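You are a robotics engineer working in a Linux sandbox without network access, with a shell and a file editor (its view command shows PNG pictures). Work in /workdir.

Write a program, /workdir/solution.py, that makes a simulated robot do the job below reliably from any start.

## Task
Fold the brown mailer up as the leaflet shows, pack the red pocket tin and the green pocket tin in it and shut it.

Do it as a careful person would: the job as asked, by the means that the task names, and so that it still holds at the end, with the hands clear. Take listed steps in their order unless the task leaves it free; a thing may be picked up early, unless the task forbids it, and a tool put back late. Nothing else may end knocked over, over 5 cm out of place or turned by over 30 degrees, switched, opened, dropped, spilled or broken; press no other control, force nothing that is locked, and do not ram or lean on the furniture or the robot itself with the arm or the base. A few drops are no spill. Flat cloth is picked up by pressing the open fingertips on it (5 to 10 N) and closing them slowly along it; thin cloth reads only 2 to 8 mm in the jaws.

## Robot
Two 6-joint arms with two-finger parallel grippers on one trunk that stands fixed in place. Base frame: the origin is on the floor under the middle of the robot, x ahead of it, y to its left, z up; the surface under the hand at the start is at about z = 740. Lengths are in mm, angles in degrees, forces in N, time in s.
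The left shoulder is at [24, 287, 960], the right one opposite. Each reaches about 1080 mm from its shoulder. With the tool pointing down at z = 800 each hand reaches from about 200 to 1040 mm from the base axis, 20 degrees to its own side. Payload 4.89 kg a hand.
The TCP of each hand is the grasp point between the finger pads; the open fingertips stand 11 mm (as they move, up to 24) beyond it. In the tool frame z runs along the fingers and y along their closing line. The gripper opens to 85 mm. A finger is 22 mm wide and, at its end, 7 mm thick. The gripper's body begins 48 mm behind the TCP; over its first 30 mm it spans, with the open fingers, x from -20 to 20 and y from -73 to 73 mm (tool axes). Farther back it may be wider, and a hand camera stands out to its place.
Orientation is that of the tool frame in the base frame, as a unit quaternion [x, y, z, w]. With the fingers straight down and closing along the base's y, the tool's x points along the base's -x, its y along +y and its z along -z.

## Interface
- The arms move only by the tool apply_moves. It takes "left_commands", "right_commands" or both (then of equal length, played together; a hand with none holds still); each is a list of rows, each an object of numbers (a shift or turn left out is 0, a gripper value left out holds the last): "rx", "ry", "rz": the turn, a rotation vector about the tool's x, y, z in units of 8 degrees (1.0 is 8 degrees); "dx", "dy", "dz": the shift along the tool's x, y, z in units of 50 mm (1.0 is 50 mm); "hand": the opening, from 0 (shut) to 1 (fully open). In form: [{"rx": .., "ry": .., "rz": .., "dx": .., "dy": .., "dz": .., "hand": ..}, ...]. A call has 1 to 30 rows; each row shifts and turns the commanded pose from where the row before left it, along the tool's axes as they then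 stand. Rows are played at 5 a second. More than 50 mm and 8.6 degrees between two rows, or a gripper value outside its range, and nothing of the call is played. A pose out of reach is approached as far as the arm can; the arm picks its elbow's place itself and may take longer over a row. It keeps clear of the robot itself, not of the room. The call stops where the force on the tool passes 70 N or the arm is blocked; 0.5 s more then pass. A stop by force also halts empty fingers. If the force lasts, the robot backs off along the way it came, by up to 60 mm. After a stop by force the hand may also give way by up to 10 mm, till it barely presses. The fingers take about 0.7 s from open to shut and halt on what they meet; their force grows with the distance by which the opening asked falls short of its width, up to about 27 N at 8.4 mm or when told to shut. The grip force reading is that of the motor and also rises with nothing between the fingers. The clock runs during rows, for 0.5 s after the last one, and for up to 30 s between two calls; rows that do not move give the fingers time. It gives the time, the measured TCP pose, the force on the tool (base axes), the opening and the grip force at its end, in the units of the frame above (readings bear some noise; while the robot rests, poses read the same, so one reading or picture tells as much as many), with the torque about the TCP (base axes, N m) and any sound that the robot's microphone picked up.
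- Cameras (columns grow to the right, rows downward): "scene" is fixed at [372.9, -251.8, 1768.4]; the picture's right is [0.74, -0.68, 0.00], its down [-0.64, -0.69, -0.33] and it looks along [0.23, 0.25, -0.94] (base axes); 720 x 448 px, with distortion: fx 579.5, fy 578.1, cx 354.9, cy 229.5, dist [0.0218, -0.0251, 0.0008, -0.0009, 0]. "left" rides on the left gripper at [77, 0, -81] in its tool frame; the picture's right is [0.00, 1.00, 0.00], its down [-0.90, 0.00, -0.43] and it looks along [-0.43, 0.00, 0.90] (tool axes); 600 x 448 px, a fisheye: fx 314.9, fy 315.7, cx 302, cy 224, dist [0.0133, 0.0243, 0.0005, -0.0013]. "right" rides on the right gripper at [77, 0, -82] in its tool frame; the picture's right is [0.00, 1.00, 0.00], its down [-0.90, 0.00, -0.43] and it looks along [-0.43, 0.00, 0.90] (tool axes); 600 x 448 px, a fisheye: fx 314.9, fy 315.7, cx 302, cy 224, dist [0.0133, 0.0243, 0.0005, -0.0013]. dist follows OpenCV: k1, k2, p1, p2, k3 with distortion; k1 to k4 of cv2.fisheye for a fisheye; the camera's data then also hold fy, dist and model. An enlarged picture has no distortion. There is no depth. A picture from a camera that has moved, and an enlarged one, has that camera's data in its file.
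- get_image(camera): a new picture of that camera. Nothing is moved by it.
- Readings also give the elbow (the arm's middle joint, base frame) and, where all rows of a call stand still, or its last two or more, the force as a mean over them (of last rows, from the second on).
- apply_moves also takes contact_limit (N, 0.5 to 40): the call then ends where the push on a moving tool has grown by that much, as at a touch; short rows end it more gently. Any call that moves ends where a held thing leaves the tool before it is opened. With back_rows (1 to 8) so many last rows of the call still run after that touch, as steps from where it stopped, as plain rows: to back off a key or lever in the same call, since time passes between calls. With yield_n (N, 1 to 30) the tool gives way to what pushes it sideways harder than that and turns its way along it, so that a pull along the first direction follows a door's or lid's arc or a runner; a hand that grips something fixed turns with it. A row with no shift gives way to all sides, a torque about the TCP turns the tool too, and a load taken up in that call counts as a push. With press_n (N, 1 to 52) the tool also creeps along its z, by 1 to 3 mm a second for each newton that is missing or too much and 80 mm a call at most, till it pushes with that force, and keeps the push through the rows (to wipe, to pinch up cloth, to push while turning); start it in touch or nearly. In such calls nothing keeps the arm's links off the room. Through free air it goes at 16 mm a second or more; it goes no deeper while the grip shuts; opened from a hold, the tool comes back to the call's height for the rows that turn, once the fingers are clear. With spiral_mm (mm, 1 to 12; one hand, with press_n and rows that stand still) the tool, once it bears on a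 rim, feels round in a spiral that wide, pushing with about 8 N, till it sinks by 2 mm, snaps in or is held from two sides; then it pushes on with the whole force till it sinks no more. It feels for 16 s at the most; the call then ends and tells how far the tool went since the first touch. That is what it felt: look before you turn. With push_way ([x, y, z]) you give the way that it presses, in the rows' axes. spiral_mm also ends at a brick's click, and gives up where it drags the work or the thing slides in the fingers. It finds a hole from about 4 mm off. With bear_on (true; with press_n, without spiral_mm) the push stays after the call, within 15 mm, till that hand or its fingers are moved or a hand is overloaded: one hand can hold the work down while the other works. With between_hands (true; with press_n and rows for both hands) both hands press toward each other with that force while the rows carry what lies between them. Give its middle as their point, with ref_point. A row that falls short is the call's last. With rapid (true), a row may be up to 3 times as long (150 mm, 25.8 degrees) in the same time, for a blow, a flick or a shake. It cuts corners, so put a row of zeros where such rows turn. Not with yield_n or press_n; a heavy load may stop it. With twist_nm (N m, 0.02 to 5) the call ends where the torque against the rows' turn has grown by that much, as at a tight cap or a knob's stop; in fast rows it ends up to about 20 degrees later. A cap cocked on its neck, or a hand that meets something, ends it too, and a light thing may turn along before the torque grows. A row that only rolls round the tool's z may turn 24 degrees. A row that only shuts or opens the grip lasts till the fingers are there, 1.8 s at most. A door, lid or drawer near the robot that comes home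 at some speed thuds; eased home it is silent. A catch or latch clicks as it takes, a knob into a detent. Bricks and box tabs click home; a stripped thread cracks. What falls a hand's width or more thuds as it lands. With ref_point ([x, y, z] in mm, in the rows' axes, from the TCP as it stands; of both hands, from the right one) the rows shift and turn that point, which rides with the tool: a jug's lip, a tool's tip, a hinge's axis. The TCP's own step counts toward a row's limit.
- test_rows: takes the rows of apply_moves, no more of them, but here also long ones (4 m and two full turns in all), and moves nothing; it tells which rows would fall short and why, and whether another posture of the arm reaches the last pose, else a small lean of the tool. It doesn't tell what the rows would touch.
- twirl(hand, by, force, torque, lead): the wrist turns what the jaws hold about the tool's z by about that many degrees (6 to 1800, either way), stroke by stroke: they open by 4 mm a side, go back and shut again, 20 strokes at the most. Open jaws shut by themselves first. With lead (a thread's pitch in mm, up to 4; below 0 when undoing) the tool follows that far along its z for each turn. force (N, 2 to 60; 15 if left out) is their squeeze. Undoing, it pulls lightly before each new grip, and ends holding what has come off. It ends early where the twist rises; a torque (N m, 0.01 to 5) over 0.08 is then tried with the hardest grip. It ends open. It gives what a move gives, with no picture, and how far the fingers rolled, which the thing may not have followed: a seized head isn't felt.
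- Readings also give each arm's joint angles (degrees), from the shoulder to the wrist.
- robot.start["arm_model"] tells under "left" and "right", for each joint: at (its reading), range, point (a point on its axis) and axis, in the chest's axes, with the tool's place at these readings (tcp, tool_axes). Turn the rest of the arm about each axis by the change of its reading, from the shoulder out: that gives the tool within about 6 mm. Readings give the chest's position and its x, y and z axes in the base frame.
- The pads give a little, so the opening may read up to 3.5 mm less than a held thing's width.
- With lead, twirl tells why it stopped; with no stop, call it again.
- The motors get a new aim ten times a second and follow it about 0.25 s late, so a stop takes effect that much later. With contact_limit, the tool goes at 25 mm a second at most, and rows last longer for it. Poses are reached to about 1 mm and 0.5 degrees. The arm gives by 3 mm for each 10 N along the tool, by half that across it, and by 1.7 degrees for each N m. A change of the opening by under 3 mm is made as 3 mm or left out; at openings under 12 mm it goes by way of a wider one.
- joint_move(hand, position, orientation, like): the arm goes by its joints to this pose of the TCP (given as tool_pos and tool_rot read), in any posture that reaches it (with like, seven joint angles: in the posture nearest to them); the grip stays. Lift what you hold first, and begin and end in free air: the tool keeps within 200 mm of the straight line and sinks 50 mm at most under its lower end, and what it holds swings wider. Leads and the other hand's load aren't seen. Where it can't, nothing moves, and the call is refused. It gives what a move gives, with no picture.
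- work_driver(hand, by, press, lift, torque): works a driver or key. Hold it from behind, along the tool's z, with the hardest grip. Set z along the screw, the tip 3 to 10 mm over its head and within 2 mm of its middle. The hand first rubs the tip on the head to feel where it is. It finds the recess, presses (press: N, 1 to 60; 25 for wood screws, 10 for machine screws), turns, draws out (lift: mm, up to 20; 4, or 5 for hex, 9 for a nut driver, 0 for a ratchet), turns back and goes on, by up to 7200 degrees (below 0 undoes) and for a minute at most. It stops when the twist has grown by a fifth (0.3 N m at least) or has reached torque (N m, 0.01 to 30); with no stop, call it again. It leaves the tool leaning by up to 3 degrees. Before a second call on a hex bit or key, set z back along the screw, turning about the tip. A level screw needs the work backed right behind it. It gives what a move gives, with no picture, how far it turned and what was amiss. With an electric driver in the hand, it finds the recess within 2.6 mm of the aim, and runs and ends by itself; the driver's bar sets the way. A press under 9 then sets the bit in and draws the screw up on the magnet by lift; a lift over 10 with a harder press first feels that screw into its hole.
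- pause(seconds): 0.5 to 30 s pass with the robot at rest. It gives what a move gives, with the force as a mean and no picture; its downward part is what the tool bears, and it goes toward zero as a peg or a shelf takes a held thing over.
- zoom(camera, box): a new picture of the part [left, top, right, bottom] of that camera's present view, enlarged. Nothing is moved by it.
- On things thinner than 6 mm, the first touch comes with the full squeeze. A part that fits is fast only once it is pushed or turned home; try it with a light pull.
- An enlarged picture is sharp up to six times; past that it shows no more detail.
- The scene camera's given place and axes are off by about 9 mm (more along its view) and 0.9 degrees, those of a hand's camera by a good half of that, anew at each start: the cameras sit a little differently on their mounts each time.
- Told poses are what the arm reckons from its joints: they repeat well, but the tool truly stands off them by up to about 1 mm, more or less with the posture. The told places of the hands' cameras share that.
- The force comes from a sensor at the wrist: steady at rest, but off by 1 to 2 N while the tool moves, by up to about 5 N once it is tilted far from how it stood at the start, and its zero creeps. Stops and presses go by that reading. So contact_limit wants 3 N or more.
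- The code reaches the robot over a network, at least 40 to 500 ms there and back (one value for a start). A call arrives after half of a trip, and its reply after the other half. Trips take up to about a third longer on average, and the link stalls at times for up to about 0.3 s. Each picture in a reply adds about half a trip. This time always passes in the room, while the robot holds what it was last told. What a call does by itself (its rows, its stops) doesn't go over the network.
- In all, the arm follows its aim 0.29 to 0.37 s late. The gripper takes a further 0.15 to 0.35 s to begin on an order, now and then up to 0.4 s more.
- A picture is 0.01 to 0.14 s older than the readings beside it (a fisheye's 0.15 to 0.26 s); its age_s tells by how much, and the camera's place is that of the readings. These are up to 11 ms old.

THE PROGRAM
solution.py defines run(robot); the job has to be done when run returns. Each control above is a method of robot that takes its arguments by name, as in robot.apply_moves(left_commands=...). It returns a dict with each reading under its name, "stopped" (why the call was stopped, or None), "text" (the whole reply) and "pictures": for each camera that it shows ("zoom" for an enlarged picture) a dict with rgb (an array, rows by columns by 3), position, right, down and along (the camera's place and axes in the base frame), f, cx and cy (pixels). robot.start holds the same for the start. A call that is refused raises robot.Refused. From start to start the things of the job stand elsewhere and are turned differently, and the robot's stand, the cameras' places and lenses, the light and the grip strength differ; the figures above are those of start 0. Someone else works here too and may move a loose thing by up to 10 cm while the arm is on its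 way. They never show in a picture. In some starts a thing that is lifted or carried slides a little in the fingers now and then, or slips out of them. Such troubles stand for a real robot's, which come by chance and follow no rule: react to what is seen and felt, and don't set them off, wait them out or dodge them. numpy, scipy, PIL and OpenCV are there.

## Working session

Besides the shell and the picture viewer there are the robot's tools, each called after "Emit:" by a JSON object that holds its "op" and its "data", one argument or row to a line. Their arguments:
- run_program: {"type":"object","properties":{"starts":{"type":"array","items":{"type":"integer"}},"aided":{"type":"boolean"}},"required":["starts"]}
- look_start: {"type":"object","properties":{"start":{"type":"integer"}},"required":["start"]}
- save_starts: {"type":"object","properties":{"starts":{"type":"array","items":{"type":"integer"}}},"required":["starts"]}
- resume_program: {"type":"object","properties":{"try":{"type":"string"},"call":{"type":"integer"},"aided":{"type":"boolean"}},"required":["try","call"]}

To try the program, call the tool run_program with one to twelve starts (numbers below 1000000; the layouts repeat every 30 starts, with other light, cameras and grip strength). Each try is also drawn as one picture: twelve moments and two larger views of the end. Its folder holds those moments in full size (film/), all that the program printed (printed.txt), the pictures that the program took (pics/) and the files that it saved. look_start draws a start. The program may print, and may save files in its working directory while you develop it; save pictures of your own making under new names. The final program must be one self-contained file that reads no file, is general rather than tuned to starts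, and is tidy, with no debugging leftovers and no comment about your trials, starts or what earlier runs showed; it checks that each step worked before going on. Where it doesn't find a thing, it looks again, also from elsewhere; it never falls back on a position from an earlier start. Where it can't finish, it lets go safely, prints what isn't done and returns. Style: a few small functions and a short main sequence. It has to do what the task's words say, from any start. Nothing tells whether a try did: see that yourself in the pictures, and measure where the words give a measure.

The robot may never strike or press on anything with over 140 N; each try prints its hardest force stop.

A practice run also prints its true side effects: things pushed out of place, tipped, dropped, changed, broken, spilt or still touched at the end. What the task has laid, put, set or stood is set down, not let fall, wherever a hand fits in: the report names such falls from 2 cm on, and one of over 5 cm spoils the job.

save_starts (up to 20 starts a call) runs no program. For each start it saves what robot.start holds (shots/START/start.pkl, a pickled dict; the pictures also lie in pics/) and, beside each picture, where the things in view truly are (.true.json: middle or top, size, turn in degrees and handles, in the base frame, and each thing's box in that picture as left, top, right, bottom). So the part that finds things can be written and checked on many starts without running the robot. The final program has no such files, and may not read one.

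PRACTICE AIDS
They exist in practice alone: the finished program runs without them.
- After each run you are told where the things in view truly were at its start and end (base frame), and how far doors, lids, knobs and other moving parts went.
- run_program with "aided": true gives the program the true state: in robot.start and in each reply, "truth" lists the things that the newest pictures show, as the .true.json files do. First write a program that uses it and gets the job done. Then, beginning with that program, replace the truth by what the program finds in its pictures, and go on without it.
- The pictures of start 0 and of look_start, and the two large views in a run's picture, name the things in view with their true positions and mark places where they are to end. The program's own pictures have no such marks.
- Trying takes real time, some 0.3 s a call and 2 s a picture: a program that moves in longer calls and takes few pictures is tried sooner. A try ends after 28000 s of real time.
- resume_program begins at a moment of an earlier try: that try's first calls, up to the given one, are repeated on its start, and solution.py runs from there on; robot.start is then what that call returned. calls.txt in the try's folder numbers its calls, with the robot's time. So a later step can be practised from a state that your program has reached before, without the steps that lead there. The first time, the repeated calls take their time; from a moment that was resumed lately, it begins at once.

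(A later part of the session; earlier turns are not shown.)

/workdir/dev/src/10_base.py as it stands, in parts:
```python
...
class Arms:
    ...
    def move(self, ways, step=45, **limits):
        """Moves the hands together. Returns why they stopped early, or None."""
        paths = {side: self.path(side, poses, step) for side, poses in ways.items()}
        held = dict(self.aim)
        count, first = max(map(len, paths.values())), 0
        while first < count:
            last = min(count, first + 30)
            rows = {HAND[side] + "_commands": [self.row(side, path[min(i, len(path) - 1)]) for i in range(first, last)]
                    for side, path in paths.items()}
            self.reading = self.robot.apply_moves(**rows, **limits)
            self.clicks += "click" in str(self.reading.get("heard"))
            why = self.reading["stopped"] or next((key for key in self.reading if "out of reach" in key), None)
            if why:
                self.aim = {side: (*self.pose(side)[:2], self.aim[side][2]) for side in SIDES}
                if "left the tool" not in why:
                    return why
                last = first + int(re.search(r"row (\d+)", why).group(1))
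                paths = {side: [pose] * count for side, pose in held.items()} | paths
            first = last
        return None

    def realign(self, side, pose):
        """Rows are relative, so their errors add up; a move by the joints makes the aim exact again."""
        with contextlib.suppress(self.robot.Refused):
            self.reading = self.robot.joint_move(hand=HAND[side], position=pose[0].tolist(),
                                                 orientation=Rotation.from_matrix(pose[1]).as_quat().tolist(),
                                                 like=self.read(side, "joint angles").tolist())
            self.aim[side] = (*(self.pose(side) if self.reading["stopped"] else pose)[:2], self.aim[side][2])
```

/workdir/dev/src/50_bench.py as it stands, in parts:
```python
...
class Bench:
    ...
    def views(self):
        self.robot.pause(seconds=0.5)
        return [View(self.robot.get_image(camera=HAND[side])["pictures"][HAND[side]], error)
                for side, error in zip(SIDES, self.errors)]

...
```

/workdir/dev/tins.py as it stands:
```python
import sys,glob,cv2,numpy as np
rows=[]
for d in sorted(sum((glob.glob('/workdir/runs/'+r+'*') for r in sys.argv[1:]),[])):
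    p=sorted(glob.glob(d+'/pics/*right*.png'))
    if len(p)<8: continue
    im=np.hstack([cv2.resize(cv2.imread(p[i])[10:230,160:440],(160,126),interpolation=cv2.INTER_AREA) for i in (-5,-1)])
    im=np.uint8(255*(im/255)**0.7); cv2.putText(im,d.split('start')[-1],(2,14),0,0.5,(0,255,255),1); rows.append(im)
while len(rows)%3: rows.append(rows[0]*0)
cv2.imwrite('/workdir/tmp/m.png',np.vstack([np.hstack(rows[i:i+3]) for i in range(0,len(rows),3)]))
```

View /workdir/tmp/m.png

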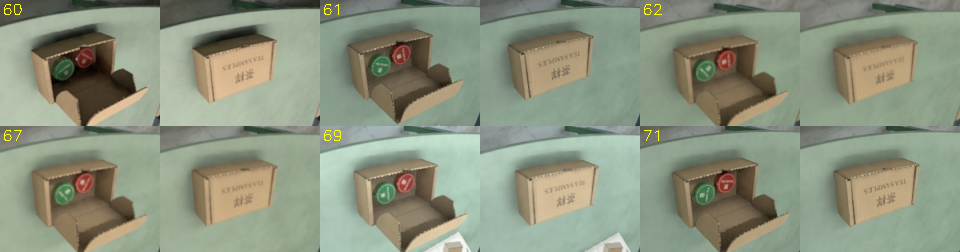

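Emit:
{"op": "run_program", "data": {
  "starts": [74,75,76,80,83,84,85,87,88]
}}

```text
start 74: the program ran to its end; ended at 871 s after 440 calls; force stops 0; side effects: none; picture: runs/047_start74/film.png
truly, at the start (base frame, mm): brown mailer middle [748.0, 12.0, 741.0], turned 77.0 degrees; red pocket tin middle [766.0, 469.0, 749.0], turned 44.0 degrees; brown mailer inside top [744.0, 13.0, 743.0], turned 77.0 degrees; green pocket tin middle [652.0, -271.0, 749.0], turned -70.0 degrees; brown mailer right lid wing middle [611.0, 147.0, 741.0], turned to 0.0 degrees (shut 90.0, open 0.0); brown mailer right back ear middle [693.0, 135.0, 741.0], turned to 0.0 degrees (shut 90.0, open 0.0); brown mailer tuck flap middle [512.0, 67.0, 741.0], turned to -0.0 degrees (shut 90.0, open 0.0); brown mailer right inner wall middle [791.0, 196.0, 741.0], turned to -0.0 degrees (shut 90.0, open 0.0); brown mailer lid middle [588.0, 49.0, 741.0], turned to -0.0 degrees (shut 90.0, open 0.0); brown mailer right wall top middle [783.0, 163.0, 741.0], turned to -0.0 degrees (shut 90.0, open 0.0); brown mailer right outer wall middle [775.0, 129.0, 741.0], turned to -0.0 degrees (shut 90.0, open 0.0); brown mailer left lid wing middle [566.0, -48.0, 741.0], turned to 0.0 degrees (shut 90.0, open 0.0); brown mailer back wall middle [667.0, 31.0, 741.0], turned to -0.0 degrees (shut 90.0, open 0.0); brown mailer left back ear middle [644.0, -74.0, 741.0], turned to 0.0 degrees (shut 90.0, open 0.0); brown mailer left inner wall middle [705.0, -172.0, 741.0], turned to -0.0 degrees (shut 90.0, open 0.0); brown mailer left wall top middle [713.0, -139.0, 741.0], turned to -0.0 degrees (shut 90.0, open 0.0)
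truly, at the end (base frame, mm): brown mailer right wall top middle [564.0, -79.0, 804.0], turned to 92.1 degrees (shut 90.0, open 0.0); brown mailer left wall top middle [572.0, 91.0, 804.0], turned to 91.7 degrees (shut 90.0, open 0.0); brown mailer right lid wing middle [566.0, -68.0, 779.0], turned to 96.2 degrees (shut 90.0, open 0.0); brown mailer right outer wall middle [564.0, -82.0, 773.0], turned to 89.6 degrees (shut 90.0, open 0.0); brown mailer left lid wing middle [573.0, 80.0, 779.0], turned to 98.1 degrees (shut 90.0, open 0.0); brown mailer left outer wall middle [572.0, 95.0, 773.0], turned to 89.6 degrees (shut 90.0, open 0.0); brown mailer right inner wall middle [564.0, -75.0, 774.0], turned to 87.2 degrees (shut 90.0, open 0.0); brown mailer left inner wall middle [571.0, 87.0, 774.0], turned to 87.6 degrees (shut 90.0, open 0.0); brown mailer lid middle [568.0, 6.0, 802.0], turned to 91.5 degrees (shut 90.0, open 0.0); brown mailer front wall middle [516.0, 8.0, 773.0], turned to 89.3 degrees (shut 90.0, open 0.0); brown mailer tuck flap middle [519.0, 8.0, 772.0], turned to 88.1 degrees (shut 90.0, open 0.0); brown mailer back wall middle [619.0, 4.0, 773.0], turned to 91.1 degrees (shut 90.0, open 0.0)
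truly, parts that move: brown mailer right lid wing turns from 90 (shut) to 0 (open) degrees: 0 at the start, -9.5 to 172 on the way, 96.2 at the end; brown mailer right back ear turns from 90 (shut) to 0 (open) degrees: 0 at the start, -46.7 to 164.4 on the way, 89.5 at the end; brown mailer tuck flap turns from 90 (shut) to 0 (open) degrees: -0 at the start, -0.4 to 107.8 on the way, 88.1 at the end; brown mailer right inner wall turns from 90 (shut) to 0 (open) degrees: -0 at the start, -0 to 108.6 on the way, 87.2 at the end; brown mailer lid turns from 90 (shut) to 0 (open) degrees: -0 at the start, -3.5 to 91.5 on the way, 91.5 at the end; brown mailer right wall top turns from 90 (shut) to 0 (open) degrees: -0 at the start, -0 to 98 on the way, 92.1 at the end; brown mailer right outer wall turns from 90 (shut) to 0 (open) degrees: -0 at the start, -0 to 90.3 on the way, 89.6 at the end; brown mailer left lid wing turns from 90 (shut) to 0 (open) degrees: 0 at the start, 0 to 172 on the way, 98.1 at the end
The mailer is folded, packed and shut.

start 75: the program ran to its end; ended at 973 s after 460 calls; force stops 0; side effects: none; picture: runs/047_start75/film.png
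truly, at the start (base frame, mm): brown mailer middle [697.0, 13.0, 741.0], turned 23.0 degrees; red pocket tin middle [777.0, 303.0, 749.0], turned 136.0 degrees; brown mailer inside top [695.0, 17.0, 743.0], turned 23.0 degrees; green pocket tin middle [768.0, -293.0, 749.0], turned 146.0 degrees; brown mailer left lid wing middle [541.0, 125.0, 741.0], turned to 0.0 degrees (shut 90.0, open 0.0); brown mailer tuck flap middle [602.0, 236.0, 741.0], turned to -0.0 degrees (shut 90.0, open 0.0); brown mailer lid middle [633.0, 164.0, 741.0], turned to -0.0 degrees (shut 90.0, open 0.0); brown mailer left back ear middle [566.0, 46.0, 741.0], turned to 0.0 degrees (shut 90.0, open 0.0); brown mailer back wall middle [665.0, 90.0, 741.0], turned to -0.0 degrees (shut 90.0, open 0.0); brown mailer right lid wing middle [725.0, 203.0, 741.0], turned to 0.0 degrees (shut 90.0, open 0.0); brown mailer left outer wall middle [587.0, -34.0, 741.0], turned to -0.0 degrees (shut 90.0, open 0.0); brown mailer right back ear middle [764.0, 130.0, 741.0], turned to 0.0 degrees (shut 90.0, open 0.0); brown mailer left wall top middle [554.0, -47.0, 741.0], turned to -0.0 degrees (shut 90.0, open 0.0); brown mailer left inner wall middle [523.0, -61.0, 741.0], turned to -0.0 degrees (shut 90.0, open 0.0); brown mailer right outer wall middle [808.0, 60.0, 741.0], turned to -0.0 degrees (shut 90.0, open 0.0); brown mailer left front ear middle [630.0, -104.0, 741.0], turned to -0.0 degrees (shut 90.0, open 0.0)
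truly, at the end (base frame, mm): brown mailer middle [617.0, 3.0, 741.0], turned -94.0 degrees; brown mailer right wall top middle [610.0, -82.0, 804.0], turned to 92.4 degrees (shut 90.0, open 0.0); brown mailer left wall top middle [623.0, 88.0, 804.0], turned to 91.7 degrees (shut 90.0, open 0.0); brown mailer right lid wing middle [612.0, -71.0, 779.0], turned to 97.4 degrees (shut 90.0, open 0.0); brown mailer right outer wall middle [610.0, -85.0, 773.0], turned to 89.6 degrees (shut 90.0, open 0.0); brown mailer right inner wall middle [610.0, -78.0, 774.0], turned to 86.9 degrees (shut 90.0, open 0.0); brown mailer left lid wing middle [624.0, 77.0, 779.0], turned to 97.3 degrees (shut 90.0, open 0.0); brown mailer left outer wall middle [624.0, 91.0, 773.0], turned to 89.6 degrees (shut 90.0, open 0.0); brown mailer left inner wall middle [623.0, 84.0, 774.0], turned to 87.6 degrees (shut 90.0, open 0.0); brown mailer lid middle [617.0, 3.0, 802.0], turned to 91.5 degrees (shut 90.0, open 0.0); brown mailer front wall middle [565.0, 7.0, 773.0], turned to 89.3 degrees (shut 90.0, open 0.0); brown mailer tuck flap middle [568.0, 7.0, 772.0], turned to 88.1 degrees (shut 90.0, open 0.0); brown mailer back wall middle [667.0, -1.0, 773.0], turned to 91.1 degrees (shut 90.0, open 0.0)
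truly, parts that move: brown mailer left lid wing turns from 90 (shut) to 0 (open) degrees: 0 at the start, -0.4 to 172 on the way, 97.3 at the end; brown mailer tuck flap turns from 90 (shut) to 0 (open) degrees: -0 at the start, -1.2 to 105.3 on the way, 88.1 at the end; brown mailer lid turns from 90 (shut) to 0 (open) degrees: -0 at the start, -3.1 to 91.5 on the way, 91.5 at the end; brown mailer left back ear turns from 90 (shut) to 0 (open) degrees: 0 at the start, -49.7 to 166 on the way, 89.7 at the end; brown mailer back wall turns from 90 (shut) to 0 (open) degrees: -0 at the start, -0 to 153.7 on the way, 91.1 at the end; brown mailer right lid wing turns from 90 (shut) to 0 (open) degrees: 0 at the start, -9.2 to 172 on the way, 97.4 at the end; brown mailer left outer wall turns from 90 (shut) to 0 (open) degrees: -0 at the start, -0 to 90.2 on the way, 89.6 at the end; brown mailer right back ear turns from 90 (shut) to 0 (open) degrees: 0 at the start, -49.7 to 161.9 on the way, 89.5 at the end
The mailer is folded, packed and shut.

start 76: the program ran to its end; ended at 802 s after 419 calls; force stops 0; side effects: none; picture: runs/047_start76/film.png
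truly, at the start (base frame, mm): brown mailer middle [523.0, -44.0, 741.0], turned -71.0 degrees; red pocket tin middle [668.0, 372.0, 749.0], turned -26.0 degrees; brown mailer inside top [527.0, -43.0, 743.0], turned -71.0 degrees; green pocket tin middle [814.0, -105.0, 749.0], turned -87.0 degrees; brown mailer right inner wall middle [586.0, -223.0, 741.0], turned to -0.0 degrees (shut 90.0, open 0.0); brown mailer right wall top middle [575.0, -191.0, 741.0], turned to -0.0 degrees (shut 90.0, open 0.0); brown mailer right outer wall middle [563.0, -158.0, 741.0], turned to -0.0 degrees (shut 90.0, open 0.0); brown mailer right back ear middle [636.0, -119.0, 741.0], turned to 0.0 degrees (shut 90.0, open 0.0); brown mailer right front ear middle [482.0, -173.0, 741.0], turned to -0.0 degrees (shut 90.0, open 0.0); brown mailer right lid wing middle [712.0, -84.0, 741.0], turned to 0.0 degrees (shut 90.0, open 0.0); brown mailer back wall middle [602.0, -17.0, 741.0], turned to -0.0 degrees (shut 90.0, open 0.0); brown mailer front wall middle [445.0, -72.0, 741.0], turned to 0.0 degrees (shut 90.0, open 0.0); brown mailer lid middle [679.0, 10.0, 741.0], turned to -0.0 degrees (shut 90.0, open 0.0); brown mailer left lid wing middle [645.0, 104.0, 741.0], turned to 0.0 degrees (shut 90.0, open 0.0); brown mailer tuck flap middle [752.0, 36.0, 741.0], turned to -0.0 degrees (shut 90.0, open 0.0); brown mailer left back ear middle [565.0, 84.0, 741.0], turned to 0.0 degrees (shut 90.0, open 0.0)
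truly, at the end (base frame, mm): brown mailer right wall top middle [516.0, -74.0, 804.0], turned to 92.3 degrees (shut 90.0, open 0.0); brown mailer left wall top middle [521.0, 96.0, 804.0], turned to 92.1 degrees (shut 90.0, open 0.0); brown mailer right lid wing middle [518.0, -64.0, 779.0], turned to 96.4 degrees (shut 90.0, open 0.0); brown mailer right outer wall middle [516.0, -78.0, 773.0], turned to 89.6 degrees (shut 90.0, open 0.0); brown mailer left lid wing middle [522.0, 85.0, 779.0], turned to 96.4 degrees (shut 90.0, open 0.0); brown mailer left outer wall middle [521.0, 99.0, 773.0], turned to 89.6 degrees (shut 90.0, open 0.0); brown mailer right inner wall middle [516.0, -71.0, 774.0], turned to 87.0 degrees (shut 90.0, open 0.0); brown mailer left inner wall middle [521.0, 92.0, 774.0], turned to 87.3 degrees (shut 90.0, open 0.0); brown mailer lid middle [519.0, 11.0, 802.0], turned to 91.5 degrees (shut 90.0, open 0.0); brown mailer front wall middle [467.0, 12.0, 773.0], turned to 89.3 degrees (shut 90.0, open 0.0); brown mailer back wall middle [569.0, 9.0, 773.0], turned to 91.1 degrees (shut 90.0, open 0.0)
truly, parts that move: brown mailer right inner wall turns from 90 (shut) to 0 (open) degrees: -0 at the start, -0 to 109 on the way, 87 at the end; brown mailer right wall top turns from 90 (shut) to 0 (open) degrees: -0 at the start, -0 to 98.6 on the way, 92.3 at the end; brown mailer right outer wall turns from 90 (shut) to 0 (open) degrees: -0 at the start, -0 to 90.2 on the way, 89.6 at the end; brown mailer right back ear turns from 90 (shut) to 0 (open) degrees: 0 at the start, -48.9 to 165.2 on the way, 89.5 at the end; brown mailer right front ear turns from 90 (shut) to 0 (open) degrees: -0 at the start, -42.1 to 172 on the way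, 89.4 at the end; brown mailer right lid wing turns from 90 (shut) to 0 (open) degrees: 0 at the start, -9.2 to 172 on the way, 96.4 at the end; brown mailer back wall turns from 90 (shut) to 0 (open) degrees: -0 at the start, -0 to 153.4 on the way, 91.1 at the end; brown mailer front wall turns from 90 (shut) to 0 (open) degrees: 0 at the start, 0 to 150.3 on the way, 89.3 at the end
The mailer is folded, packed and shut.

start 80: the program ran to its end; ended at 797 s after 433 calls; force stops 0; side effects: none; picture: runs/047_start80/film.png
truly, at the start (base frame, mm): brown mailer middle [518.0, 72.0, 741.0], turned -110.0 degrees; red pocket tin middle [706.0, 302.0, 749.0], turned -107.0 degrees; brown mailer inside top [522.0, 70.0, 743.0], turned -110.0 degrees; green pocket tin middle [598.0, -289.0, 749.0], turned 87.0 degrees; brown mailer left front ear middle [478.0, 201.0, 741.0], turned to -0.0 degrees (shut 90.0, open 0.0); brown mailer left wall top middle [571.0, 217.0, 741.0], turned to -0.0 degrees (shut 90.0, open 0.0); brown mailer left outer wall middle [559.0, 185.0, 741.0], turned to -0.0 degrees (shut 90.0, open 0.0); brown mailer left inner wall middle [582.0, 249.0, 741.0], turned to -0.0 degrees (shut 90.0, open 0.0); brown mailer left back ear middle [631.0, 145.0, 741.0], turned to 0.0 degrees (shut 90.0, open 0.0); brown mailer front wall middle [440.0, 100.0, 741.0], turned to 0.0 degrees (shut 90.0, open 0.0); brown mailer back wall middle [596.0, 44.0, 741.0], turned to -0.0 degrees (shut 90.0, open 0.0); brown mailer right lid wing middle [639.0, -78.0, 741.0], turned to 0.0 degrees (shut 90.0, open 0.0); brown mailer left lid wing middle [707.0, 110.0, 741.0], turned to 0.0 degrees (shut 90.0, open 0.0); brown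 mailer right back ear middle [558.0, -57.0, 741.0], turned to 0.0 degrees (shut 90.0, open 0.0); brown mailer right inner wall middle [454.0, -106.0, 741.0], turned to -0.0 degrees (shut 90.0, open 0.0); brown mailer right front ear middle [405.0, -2.0, 741.0], turned to -0.0 degrees (shut 90.0, open 0.0)
truly, at the end (base frame, mm): brown mailer middle [475.0, 8.0, 741.0], turned -94.0 degrees; brown mailer right wall top middle [469.0, -77.0, 804.0], turned to 92.2 degrees (shut 90.0, open 0.0); brown mailer left wall top middle [480.0, 93.0, 804.0], turned to 93.4 degrees (shut 90.0, open 0.0); brown mailer right lid wing middle [471.0, -67.0, 779.0], turned to 96.3 degrees (shut 90.0, open 0.0); brown mailer right outer wall middle [469.0, -81.0, 773.0], turned to 89.6 degrees (shut 90.0, open 0.0); brown mailer right inner wall middle [469.0, -74.0, 774.0], turned to 87.1 degrees (shut 90.0, open 0.0); brown mailer left lid wing middle [481.0, 82.0, 779.0], turned to 96.1 degrees (shut 90.0, open 0.0); brown mailer left outer wall middle [481.0, 96.0, 773.0], turned to 89.6 degrees (shut 90.0, open 0.0); brown mailer left inner wall middle [480.0, 89.0, 773.0], turned to 85.9 degrees (shut 90.0, open 0.0); brown mailer lid middle [475.0, 8.0, 802.0], turned to 91.5 degrees (shut 90.0, open 0.0); brown mailer front wall middle [423.0, 11.0, 773.0], turned to 89.3 degrees (shut 90.0, open 0.0); brown mailer tuck flap middle [426.0, 11.0, 772.0], turned to 88.1 degrees (shut 90.0, open 0.0); brown mailer back wall middle [526.0, 4.0, 773.0], turned to 91.1 degrees (shut 90.0, open 0.0)
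truly, parts that move: brown mailer left front ear turns from 90 (shut) to 0 (open) degrees: -0 at the start, -44.8 to 172 on the way, 89.7 at the end; brown mailer left wall top turns from 90 (shut) to 0 (open) degrees: -0 at the start, -0.5 to 98.2 on the way, 93.4 at the end; brown mailer left outer wall turns from 90 (shut) to 0 (open) degrees: -0 at the start, -0 to 90.4 on the way, 89.6 at the end; brown mailer left inner wall turns from 90 (shut) to 0 (open) degrees: -0 at the start, -0 to 109.2 on the way, 85.9 at the end; brown mailer left back ear turns from 90 (shut) to 0 (open) degrees: 0 at the start, -49.7 to 170.5 on the way, 90 at the end; brown mailer front wall turns from 90 (shut) to 0 (open) degrees: 0 at the start, 0 to 151 on the way, 89.3 at the end; brown mailer back wall turns from 90 (shut) to 0 (open) degrees: -0 at the start, -0.1 to 153.6 on the way, 91.1 at the end; brown mailer right lid wing turns from 90 (shut) to 0 (open) degrees: 0 at the start, -9.3 to 172 on the way, 96.3 at the end
The mailer is folded, packed and shut.

start 83: the program ran to its end; ended at 863 s after 445 calls; force stops 0; side effects: none; picture: runs/047_start83/film.png
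truly, at the start (base frame, mm): brown mailer middle [754.0, 91.0, 741.0], turned -64.0 degrees; red pocket tin middle [821.0, 391.0, 749.0], turned -156.0 degrees; brown mailer inside top [758.0, 93.0, 743.0], turned -64.0 degrees; green pocket tin middle [865.0, -353.0, 749.0], turned -39.0 degrees; brown mailer right front ear middle [728.0, -41.0, 741.0], turned to -0.0 degrees (shut 90.0, open 0.0); brown mailer left inner wall middle [672.0, 261.0, 741.0], turned to -0.0 degrees (shut 90.0, open 0.0); brown mailer left wall top middle [686.0, 231.0, 741.0], turned to -0.0 degrees (shut 90.0, open 0.0); brown mailer left outer wall middle [702.0, 199.0, 741.0], turned to -0.0 degrees (shut 90.0, open 0.0); brown mailer right inner wall middle [836.0, -79.0, 741.0], turned to -0.0 degrees (shut 90.0, open 0.0); brown mailer right wall top middle [822.0, -48.0, 741.0], turned to -0.0 degrees (shut 90.0, open 0.0); brown mailer front wall middle [680.0, 55.0, 741.0], turned to 0.0 degrees (shut 90.0, open 0.0); brown mailer right outer wall middle [806.0, -17.0, 741.0], turned to -0.0 degrees (shut 90.0, open 0.0); brown mailer left back ear middle [780.0, 224.0, 741.0], turned to 0.0 degrees (shut 90.0, open 0.0); brown mailer left front ear middle [634.0, 152.0, 741.0], turned to -0.0 degrees (shut 90.0, open 0.0); brown mailer left lid wing middle [858.0, 253.0, 741.0], turned to 0.0 degrees (shut 90.0, open 0.0); brown mailer right back ear middle [874.0, 30.0, 741.0], turned to 0.0 degrees (shut 90.0, open 0.0)
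truly, at the end (base frame, mm): brown mailer middle [672.0, 7.0, 741.0], turned -93.0 degrees; brown mailer right wall top middle [667.0, -79.0, 804.0], turned to 91.8 degrees (shut 90.0, open 0.0); brown mailer left wall top middle [677.0, 92.0, 804.0], turned to 94.7 degrees (shut 90.0, open 0.0); brown mailer right lid wing middle [669.0, -68.0, 779.0], turned to 96.9 degrees (shut 90.0, open 0.0); brown mailer right outer wall middle [667.0, -82.0, 773.0], turned to 89.6 degrees (shut 90.0, open 0.0); brown mailer left lid wing middle [677.0, 81.0, 779.0], turned to 96.7 degrees (shut 90.0, open 0.0); brown mailer left outer wall middle [677.0, 95.0, 773.0], turned to 89.6 degrees (shut 90.0, open 0.0); brown mailer right inner wall middle [667.0, -75.0, 774.0], turned to 87.5 degrees (shut 90.0, open 0.0); brown mailer left inner wall middle [676.0, 88.0, 773.0], turned to 84.6 degrees (shut 90.0, open 0.0); brown mailer lid middle [672.0, 7.0, 802.0], turned to 91.5 degrees (shut 90.0, open 0.0); brown mailer front wall middle [620.0, 9.0, 773.0], turned to 89.2 degrees (shut 90.0, open 0.0); brown mailer tuck flap middle [623.0, 9.0, 772.0], turned to 88.1 degrees (shut 90.0, open 0.0); brown mailer back wall middle [723.0, 4.0, 773.0], turned to 91.1 degrees (shut 90.0, open 0.0)
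truly, parts that move: brown mailer right front ear turns from 90 (shut) to 0 (open) degrees: -0 at the start, -27.9 to 170.9 on the way, 89.4 at the end; brown mailer left inner wall turns from 90 (shut) to 0 (open) degrees: -0 at the start, -0 to 108.8 on the way, 84.6 at the end; brown mailer left wall top turns from 90 (shut) to 0 (open) degrees: -0 at the start, -0.4 to 99 on the way, 94.7 at the end; brown mailer left outer wall turns from 90 (shut) to 0 (open) degrees: -0 at the start, -0 to 90.4 on the way, 89.6 at the end; brown mailer right inner wall turns from 90 (shut) to 0 (open) degrees: -0 at the start, -0 to 109 on the way, 87.5 at the end; brown mailer right wall top turns from 90 (shut) to 0 (open) degrees: -0 at the start, -0 to 98.5 on the way, 91.8 at the end; brown mailer front wall turns from 90 (shut) to 0 (open) degrees: 0 at the start, 0 to 146.8 on the way, 89.2 at the end; brown mailer right outer wall turns from 90 (shut) to 0 (open) degrees: -0 at the start, -0 to 90.3 on the way, 89.6 at the end
The mailer is folded, packed and shut.

start 84: the program ran to its end; ended at 864 s after 446 calls; force stops 0; side effects: none; picture: runs/047_start84/film.png
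truly, at the start (base frame, mm): brown mailer middle [600.0, 51.0, 741.0], turned -64.0 degrees; red pocket tin middle [615.0, 317.0, 749.0], turned -40.0 degrees; brown mailer inside top [604.0, 53.0, 743.0], turned -64.0 degrees; green pocket tin middle [684.0, -269.0, 749.0], turned 54.0 degrees; brown mailer left inner wall middle [517.0, 221.0, 741.0], turned to -0.0 degrees (shut 90.0, open 0.0); brown mailer left wall top middle [532.0, 190.0, 741.0], turned to -0.0 degrees (shut 90.0, open 0.0); brown mailer left outer wall middle [547.0, 159.0, 741.0], turned to -0.0 degrees (shut 90.0, open 0.0); brown mailer right front ear middle [575.0, -81.0, 741.0], turned to -0.0 degrees (shut 90.0, open 0.0); brown mailer left back ear middle [626.0, 184.0, 741.0], turned to 0.0 degrees (shut 90.0, open 0.0); brown mailer left front ear middle [480.0, 112.0, 741.0], turned to -0.0 degrees (shut 90.0, open 0.0); brown mailer right inner wall middle [684.0, -118.0, 741.0], turned to -0.0 degrees (shut 90.0, open 0.0); brown mailer right wall top middle [669.0, -88.0, 741.0], turned to -0.0 degrees (shut 90.0, open 0.0); brown mailer right outer wall middle [653.0, -56.0, 741.0], turned to -0.0 degrees (shut 90.0, open 0.0); brown mailer left lid wing middle [703.0, 214.0, 741.0], turned to 0.0 degrees (shut 90.0, open 0.0); brown mailer front wall middle [526.0, 15.0, 741.0], turned to 0.0 degrees (shut 90.0, open 0.0); brown mailer back wall middle [675.0, 88.0, 741.0], turned to -0.0 degrees (shut 90.0, open 0.0)
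truly, at the end (base frame, mm): brown mailer right wall top middle [566.0, -78.0, 804.0], turned to 91.8 degrees (shut 90.0, open 0.0); brown mailer left wall top middle [578.0, 92.0, 804.0], turned to 92.1 degrees (shut 90.0, open 0.0); brown mailer right lid wing middle [569.0, -67.0, 779.0], turned to 96.5 degrees (shut 90.0, open 0.0); brown mailer right outer wall middle [566.0, -81.0, 773.0], turned to 89.6 degrees (shut 90.0, open 0.0); brown mailer right inner wall middle [567.0, -74.0, 774.0], turned to 87.5 degrees (shut 90.0, open 0.0); brown mailer left lid wing middle [579.0, 81.0, 779.0], turned to 96.8 degrees (shut 90.0, open 0.0); brown mailer left outer wall middle [579.0, 96.0, 773.0], turned to 89.6 degrees (shut 90.0, open 0.0); brown mailer left inner wall middle [578.0, 89.0, 774.0], turned to 87.3 degrees (shut 90.0, open 0.0); brown mailer lid middle [573.0, 7.0, 802.0], turned to 91.4 degrees (shut 90.0, open 0.0); brown mailer front wall middle [521.0, 11.0, 773.0], turned to 89.3 degrees (shut 90.0, open 0.0); brown mailer tuck flap middle [524.0, 11.0, 772.0], turned to 88.1 degrees (shut 90.0, open 0.0); brown mailer back wall middle [623.0, 4.0, 773.0], turned to 91.1 degrees (shut 90.0, open 0.0)
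truly, parts that move: brown mailer left inner wall turns from 90 (shut) to 0 (open) degrees: -0 at the start, -0 to 109 on the way, 87.3 at the end; brown mailer left wall top turns from 90 (shut) to 0 (open) degrees: -0 at the start, -0.6 to 99 on the way, 92.1 at the end; brown mailer left outer wall turns from 90 (shut) to 0 (open) degrees: -0 at the start, -0 to 90.4 on the way, 89.6 at the end; brown mailer right front ear turns from 90 (shut) to 0 (open) degrees: -0 at the start, -43.6 to 171.4 on the way, 89.4 at the end; brown mailer left back ear turns from 90 (shut) to 0 (open) degrees: 0 at the start, -45.4 to 168.9 on the way, 89.8 at the end; brown mailer left front ear turns from 90 (shut) to 0 (open) degrees: -0 at the start, -43.6 to 172 on the way, 89.7 at the end; brown mailer right inner wall turns from 90 (shut) to 0 (open) degrees: -0 at the start, -0 to 108.5 on the way, 87.5 at the end; brown mailer right wall top turns from 90 (shut) to 0 (open) degrees: -0 at the start, -0 to 98.8 on the way, 91.8 at the end
The mailer is folded, packed and shut.

start 85: the program ran to its end; ended at 870 s after 446 calls; force stops 0; side effects: none; picture: runs/047_start85/film.png
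truly, at the start (base frame, mm): brown mailer middle [716.0, 23.0, 741.0], turned -172.0 degrees; red pocket tin middle [612.0, 357.0, 749.0], turned 122.0 degrees; brown mailer inside top [716.0, 19.0, 743.0], turned -172.0 degrees; green pocket tin middle [963.0, -282.0, 749.0], turned -124.0 degrees; brown mailer right lid wing middle [639.0, -153.0, 741.0], turned to 0.0 degrees (shut 90.0, open 0.0); brown mailer right front ear middle [598.0, 89.0, 741.0], turned to -0.0 degrees (shut 90.0, open 0.0); brown mailer front wall middle [704.0, 105.0, 741.0], turned to 0.0 degrees (shut 90.0, open 0.0); brown mailer tuck flap middle [749.0, -216.0, 741.0], turned to -0.0 degrees (shut 90.0, open 0.0); brown mailer lid middle [738.0, -139.0, 741.0], turned to -0.0 degrees (shut 90.0, open 0.0); brown mailer right back ear middle [620.0, -72.0, 741.0], turned to 0.0 degrees (shut 90.0, open 0.0); brown mailer left front ear middle [811.0, 119.0, 741.0], turned to -0.0 degrees (shut 90.0, open 0.0); brown mailer back wall middle [727.0, -59.0, 741.0], turned to -0.0 degrees (shut 90.0, open 0.0); brown mailer right outer wall middle [597.0, 7.0, 741.0], turned to -0.0 degrees (shut 90.0, open 0.0); brown mailer right wall top middle [562.0, 2.0, 741.0], turned to -0.0 degrees (shut 90.0, open 0.0); brown mailer left lid wing middle [837.0, -125.0, 741.0], turned to 0.0 degrees (shut 90.0, open 0.0); brown mailer right inner wall middle [529.0, -3.0, 741.0], turned to -0.0 degrees (shut 90.0, open 0.0)
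truly, at the end (base frame, mm): brown mailer right wall top middle [628.0, -85.0, 804.0], turned to 92.3 degrees (shut 90.0, open 0.0); brown mailer left wall top middle [632.0, 85.0, 804.0], turned to 93.3 degrees (shut 90.0, open 0.0); brown mailer right lid wing middle [630.0, -74.0, 779.0], turned to 97.8 degrees (shut 90.0, open 0.0); brown mailer right outer wall middle [628.0, -88.0, 773.0], turned to 89.6 degrees (shut 90.0, open 0.0); brown mailer left lid wing middle [633.0, 74.0, 779.0], turned to 98.3 degrees (shut 90.0, open 0.0); brown mailer left outer wall middle [632.0, 89.0, 773.0], turned to 89.6 degrees (shut 90.0, open 0.0); brown mailer right inner wall middle [628.0, -81.0, 774.0], turned to 87.1 degrees (shut 90.0, open 0.0); brown mailer left inner wall middle [632.0, 82.0, 773.0], turned to 86.1 degrees (shut 90.0, open 0.0); brown mailer lid middle [630.0, 0.0, 802.0], turned to 91.5 degrees (shut 90.0, open 0.0); brown mailer front wall middle [578.0, 1.0, 773.0], turned to 89.3 degrees (shut 90.0, open 0.0); brown mailer back wall middle [681.0, -1.0, 773.0], turned to 91.1 degrees (shut 90.0, open 0.0)
truly, parts that move: brown mailer right lid wing turns from 90 (shut) to 0 (open) degrees: 0 at the start, -9.6 to 172 on the way, 97.8 at the end; brown mailer right front ear turns from 90 (shut) to 0 (open) degrees: -0 at the start, -36.6 to 172 on the way, 89.4 at the end; brown mailer front wall turns from 90 (shut) to 0 (open) degrees: 0 at the start, 0 to 149 on the way, 89.3 at the end; brown mailer tuck flap turns from 90 (shut) to 0 (open) degrees: -0 at the start, -1.1 to 106.7 on the way, 88.1 at the end; brown mailer lid turns from 90 (shut) to 0 (open) degrees: -0 at the start, -3.4 to 91.5 on the way, 91.5 at the end; brown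 mailer right back ear turns from 90 (shut) to 0 (open) degrees: 0 at the start, -48.7 to 163.1 on the way, 89.5 at the end; brown mailer left front ear turns from 90 (shut) to 0 (open) degrees: -0 at the start, -36.6 to 172 on the way, 89.9 at the end; brown mailer back wall turns from 90 (shut) to 0 (open) degrees: -0 at the start, -0 to 153.4 on the way, 91.1 at the end
The mailer is folded, packed and shut.

start 87: the program ran to its end; ended at 847 s after 446 calls; force stops 0; side effects: none; picture: runs/047_start87/film.png
truly, at the start (base frame, mm): brown mailer middle [645.0, -117.0, 741.0], turned -94.0 degrees; red pocket tin middle [658.0, 174.0, 749.0], turned -164.0 degrees; brown mailer inside top [649.0, -117.0, 743.0], turned -94.0 degrees; green pocket tin middle [745.0, -329.0, 749.0], turned -56.0 degrees; brown mailer right front ear middle [556.0, -218.0, 741.0], turned to -0.0 degrees (shut 90.0, open 0.0); brown mailer right wall top middle [634.0, -271.0, 741.0], turned to -0.0 degrees (shut 90.0, open 0.0); brown mailer right inner wall middle [631.0, -305.0, 741.0], turned to -0.0 degrees (shut 90.0, open 0.0); brown mailer right outer wall middle [636.0, -236.0, 741.0], turned to -0.0 degrees (shut 90.0, open 0.0); brown mailer left inner wall middle [658.0, 72.0, 741.0], turned to -0.0 degrees (shut 90.0, open 0.0); brown mailer left wall top middle [655.0, 38.0, 741.0], turned to -0.0 degrees (shut 90.0, open 0.0); brown mailer left front ear middle [571.0, -4.0, 741.0], turned to -0.0 degrees (shut 90.0, open 0.0); brown mailer left outer wall middle [653.0, 3.0, 741.0], turned to -0.0 degrees (shut 90.0, open 0.0); brown mailer front wall middle [562.0, -111.0, 741.0], turned to 0.0 degrees (shut 90.0, open 0.0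); brown mailer right back ear middle [718.0, -230.0, 741.0], turned to 0.0 degrees (shut 90.0, open 0.0); brown mailer left back ear middle [733.0, -15.0, 741.0], turned to 0.0 degrees (shut 90.0, open 0.0); brown mailer back wall middle [728.0, -122.0, 741.0], turned to -0.0 degrees (shut 90.0, open 0.0)
truly, at the end (base frame, mm): brown mailer middle [622.0, 4.0, 741.0], turned -95.0 degrees; brown mailer right wall top middle [615.0, -81.0, 804.0], turned to 92.0 degrees (shut 90.0, open 0.0); brown mailer left wall top middle [630.0, 89.0, 804.0], turned to 92.1 degrees (shut 90.0, open 0.0); brown mailer right lid wing middle [618.0, -70.0, 779.0], turned to 97.9 degrees (shut 90.0, open 0.0); brown mailer right outer wall middle [615.0, -84.0, 773.0], turned to 89.6 degrees (shut 90.0, open 0.0); brown mailer right inner wall middle [615.0, -77.0, 774.0], turned to 87.3 degrees (shut 90.0, open 0.0); brown mailer left lid wing middle [630.0, 78.0, 779.0], turned to 96.6 degrees (shut 90.0, open 0.0); brown mailer left outer wall middle [630.0, 92.0, 773.0], turned to 89.6 degrees (shut 90.0, open 0.0); brown mailer left inner wall middle [629.0, 85.0, 774.0], turned to 87.2 degrees (shut 90.0, open 0.0); brown mailer lid middle [623.0, 4.0, 802.0], turned to 91.5 degrees (shut 90.0, open 0.0); brown mailer front wall middle [571.0, 8.0, 773.0], turned to 89.3 degrees (shut 90.0, open 0.0); brown mailer tuck flap middle [574.0, 8.0, 772.0], turned to 88.1 degrees (shut 90.0, open 0.0); brown mailer back wall middle [673.0, 0.0, 773.0], turned to 91.1 degrees (shut 90.0, open 0.0)
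truly, parts that move: brown mailer right front ear turns from 90 (shut) to 0 (open) degrees: -0 at the start, -41.4 to 169.3 on the way, 89.4 at the end; brown mailer right wall top turns from 90 (shut) to 0 (open) degrees: -0 at the start, -0 to 98.8 on the way, 92 at the end; brown mailer right inner wall turns from 90 (shut) to 0 (open) degrees: -0 at the start, -0 to 109 on the way, 87.3 at the end; brown mailer right outer wall turns from 90 (shut) to 0 (open) degrees: -0 at the start, -0 to 90.4 on the way, 89.6 at the end; brown mailer left inner wall turns from 90 (shut) to 0 (open) degrees: -0 at the start, -0 to 109.3 on the way, 87.2 at the end; brown mailer left wall top turns from 90 (shut) to 0 (open) degrees: -0 at the start, -0.5 to 98.3 on the way, 92.1 at the end; brown mailer left front ear turns from 90 (shut) to 0 (open) degrees: -0 at the start, -41.4 to 172 on the way, 89.4 at the end; brown mailer left outer wall turns from 90 (shut) to 0 (open) degrees: -0 at the start, -0.1 to 90.3 on the way, 89.6 at the end
The mailer is folded, packed and shut.

start 88: the program ran to its end; ended at 779 s after 432 calls; force stops 0; side effects: none; picture: runs/047_start88/film.png
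truly, at the start (base frame, mm): brown mailer middle [605.0, 73.0, 741.0], turned -76.0 degrees; red pocket tin middle [875.0, 404.0, 749.0], turned -85.0 degrees; brown mailer inside top [609.0, 74.0, 743.0], turned -76.0 degrees; green pocket tin middle [836.0, -212.0, 749.0], turned 20.0 degrees; brown mailer right inner wall middle [652.0, -110.0, 741.0], turned to -0.0 degrees (shut 90.0, open 0.0); brown mailer right wall top middle [644.0, -78.0, 741.0], turned to -0.0 degrees (shut 90.0, open 0.0); brown mailer right outer wall middle [635.0, -44.0, 741.0], turned to -0.0 degrees (shut 90.0, open 0.0); brown mailer right back ear middle [711.0, -12.0, 741.0], turned to 0.0 degrees (shut 90.0, open 0.0); brown mailer left inner wall middle [559.0, 256.0, 741.0], turned to -0.0 degrees (shut 90.0, open 0.0); brown mailer right front ear middle [553.0, -52.0, 741.0], turned to -0.0 degrees (shut 90.0, open 0.0); brown mailer left wall top middle [567.0, 223.0, 741.0], turned to -0.0 degrees (shut 90.0, open 0.0); brown mailer left outer wall middle [576.0, 189.0, 741.0], turned to -0.0 degrees (shut 90.0, open 0.0); brown mailer left back ear middle [658.0, 197.0, 741.0], turned to 0.0 degrees (shut 90.0, open 0.0); brown mailer right lid wing middle [789.0, 16.0, 741.0], turned to 0.0 degrees (shut 90.0, open 0.0); brown mailer left lid wing middle [740.0, 210.0, 741.0], turned to 0.0 degrees (shut 90.0, open 0.0); brown mailer left front ear middle [500.0, 157.0, 741.0], turned to -0.0 degrees (shut 90.0, open 0.0)
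truly, at the end (base frame, mm): brown mailer middle [573.0, 6.0, 741.0], turned -91.0 degrees; brown mailer right wall top middle [572.0, -79.0, 804.0], turned to 91.9 degrees (shut 90.0, open 0.0); brown mailer left wall top middle [574.0, 91.0, 804.0], turned to 92.4 degrees (shut 90.0, open 0.0); brown mailer right lid wing middle [574.0, -69.0, 779.0], turned to 96.2 degrees (shut 90.0, open 0.0); brown mailer left lid wing middle [576.0, 80.0, 779.0], turned to 96.9 degrees (shut 90.0, open 0.0); brown mailer right outer wall middle [572.0, -83.0, 773.0], turned to 89.6 degrees (shut 90.0, open 0.0); brown mailer left outer wall middle [574.0, 95.0, 773.0], turned to 89.6 degrees (shut 90.0, open 0.0); brown mailer right inner wall middle [572.0, -75.0, 774.0], turned to 87.5 degrees (shut 90.0, open 0.0); brown mailer left inner wall middle [574.0, 87.0, 774.0], turned to 86.9 degrees (shut 90.0, open 0.0); brown mailer lid middle [573.0, 6.0, 802.0], turned to 91.5 degrees (shut 90.0, open 0.0); brown mailer front wall middle [521.0, 7.0, 773.0], turned to 89.2 degrees (shut 90.0, open 0.0); brown mailer tuck flap middle [524.0, 7.0, 772.0], turned to 88.1 degrees (shut 90.0, open 0.0); brown mailer back wall middle [624.0, 5.0, 773.0], turned to 91.2 degrees (shut 90.0, open 0.0)
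truly, parts that move: brown mailer right inner wall turns from 90 (shut) to 0 (open) degrees: -0 at the start, -0 to 108.5 on the way, 87.5 at the end; brown mailer right wall top turns from 90 (shut) to 0 (open) degrees: -0 at the start, -0 to 99 on the way, 91.9 at the end; brown mailer right outer wall turns from 90 (shut) to 0 (open) degrees: -0 at the start, -0 to 90.3 on the way, 89.6 at the end; brown mailer right back ear turns from 90 (shut) to 0 (open) degrees: 0 at the start, -45 to 165.5 on the way, 89.5 at the end; brown mailer left inner wall turns from 90 (shut) to 0 (open) degrees: -0 at the start, -0 to 109.5 on the way, 86.9 at the end; brown mailer right front ear turns from 90 (shut) to 0 (open) degrees: -0 at the start, -47.3 to 172 on the way, 89.4 at the end; brown mailer left wall top turns from 90 (shut) to 0 (open) degrees: -0 at the start, -0.5 to 98.4 on the way, 92.4 at the end; brown mailer left outer wall turns from 90 (shut) to 0 (open) degrees: -0 at the start, -0 to 90.3 on the way, 89.6 at the end
The mailer is folded, packed and shut.
```

```bash
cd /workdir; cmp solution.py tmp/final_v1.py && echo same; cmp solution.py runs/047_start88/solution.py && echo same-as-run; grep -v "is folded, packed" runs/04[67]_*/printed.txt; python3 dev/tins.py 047
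```

```text
same
same-as-run
runs/046_start69/printed.txt:packing the green tin: the tin is not in the jaws
```

View /workdir/tmp/m.png

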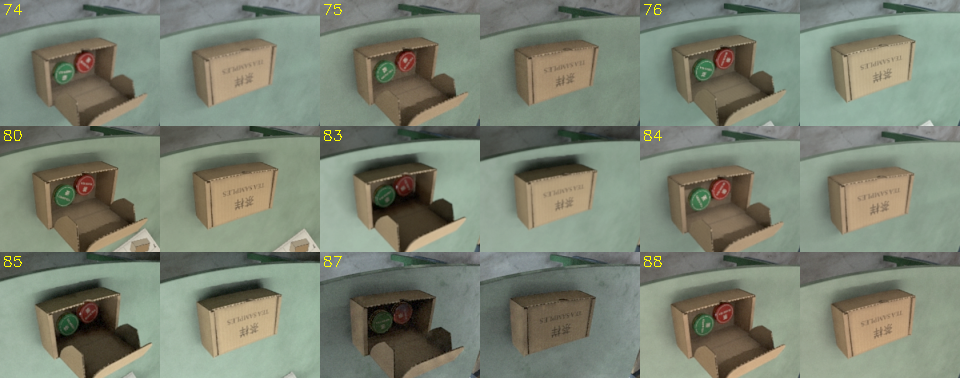

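```bash
cd /workdir; awk '{print $1,$4}' runs/046_start69/calls.txt | sed -n '330,385p' | sed 's/apply_moves/M/; s/joint_move/J/; s/get_image/I/; s/pause/P/' | tr -d ' ' | tr '\n' ' '; echo; ls runs/046_start69/pics | grep right.png | tail -20 | tr '\n' ' '
```

```text
330P 331I 332I 333M 334M 335M 336M 337M 338J 339J 340P 341I 342I 343M 344J 345J 346P 347I 348I 349M 350J 351J 352P 353I 354I 355M 356J 357J 358P 359I 360I 361M 362P 363I 364I 365M 366M 367P 368I 369I 370M 371M 372M 373M 374J 375J 376P 377I 378I 379M 380P 381I 382I 383M 384M 385M 
364_right.png 369_right.png 374_right.png 384_right.png 391_right.png 397_right.png 403_right.png 407_right.png 412_right.png 422_right.png 426_right.png 440_right.png 444_right.png 457_right.png 461_right.png 473_right.png 478_right.png 488_right.png 492_right.png 506_right.png 
```

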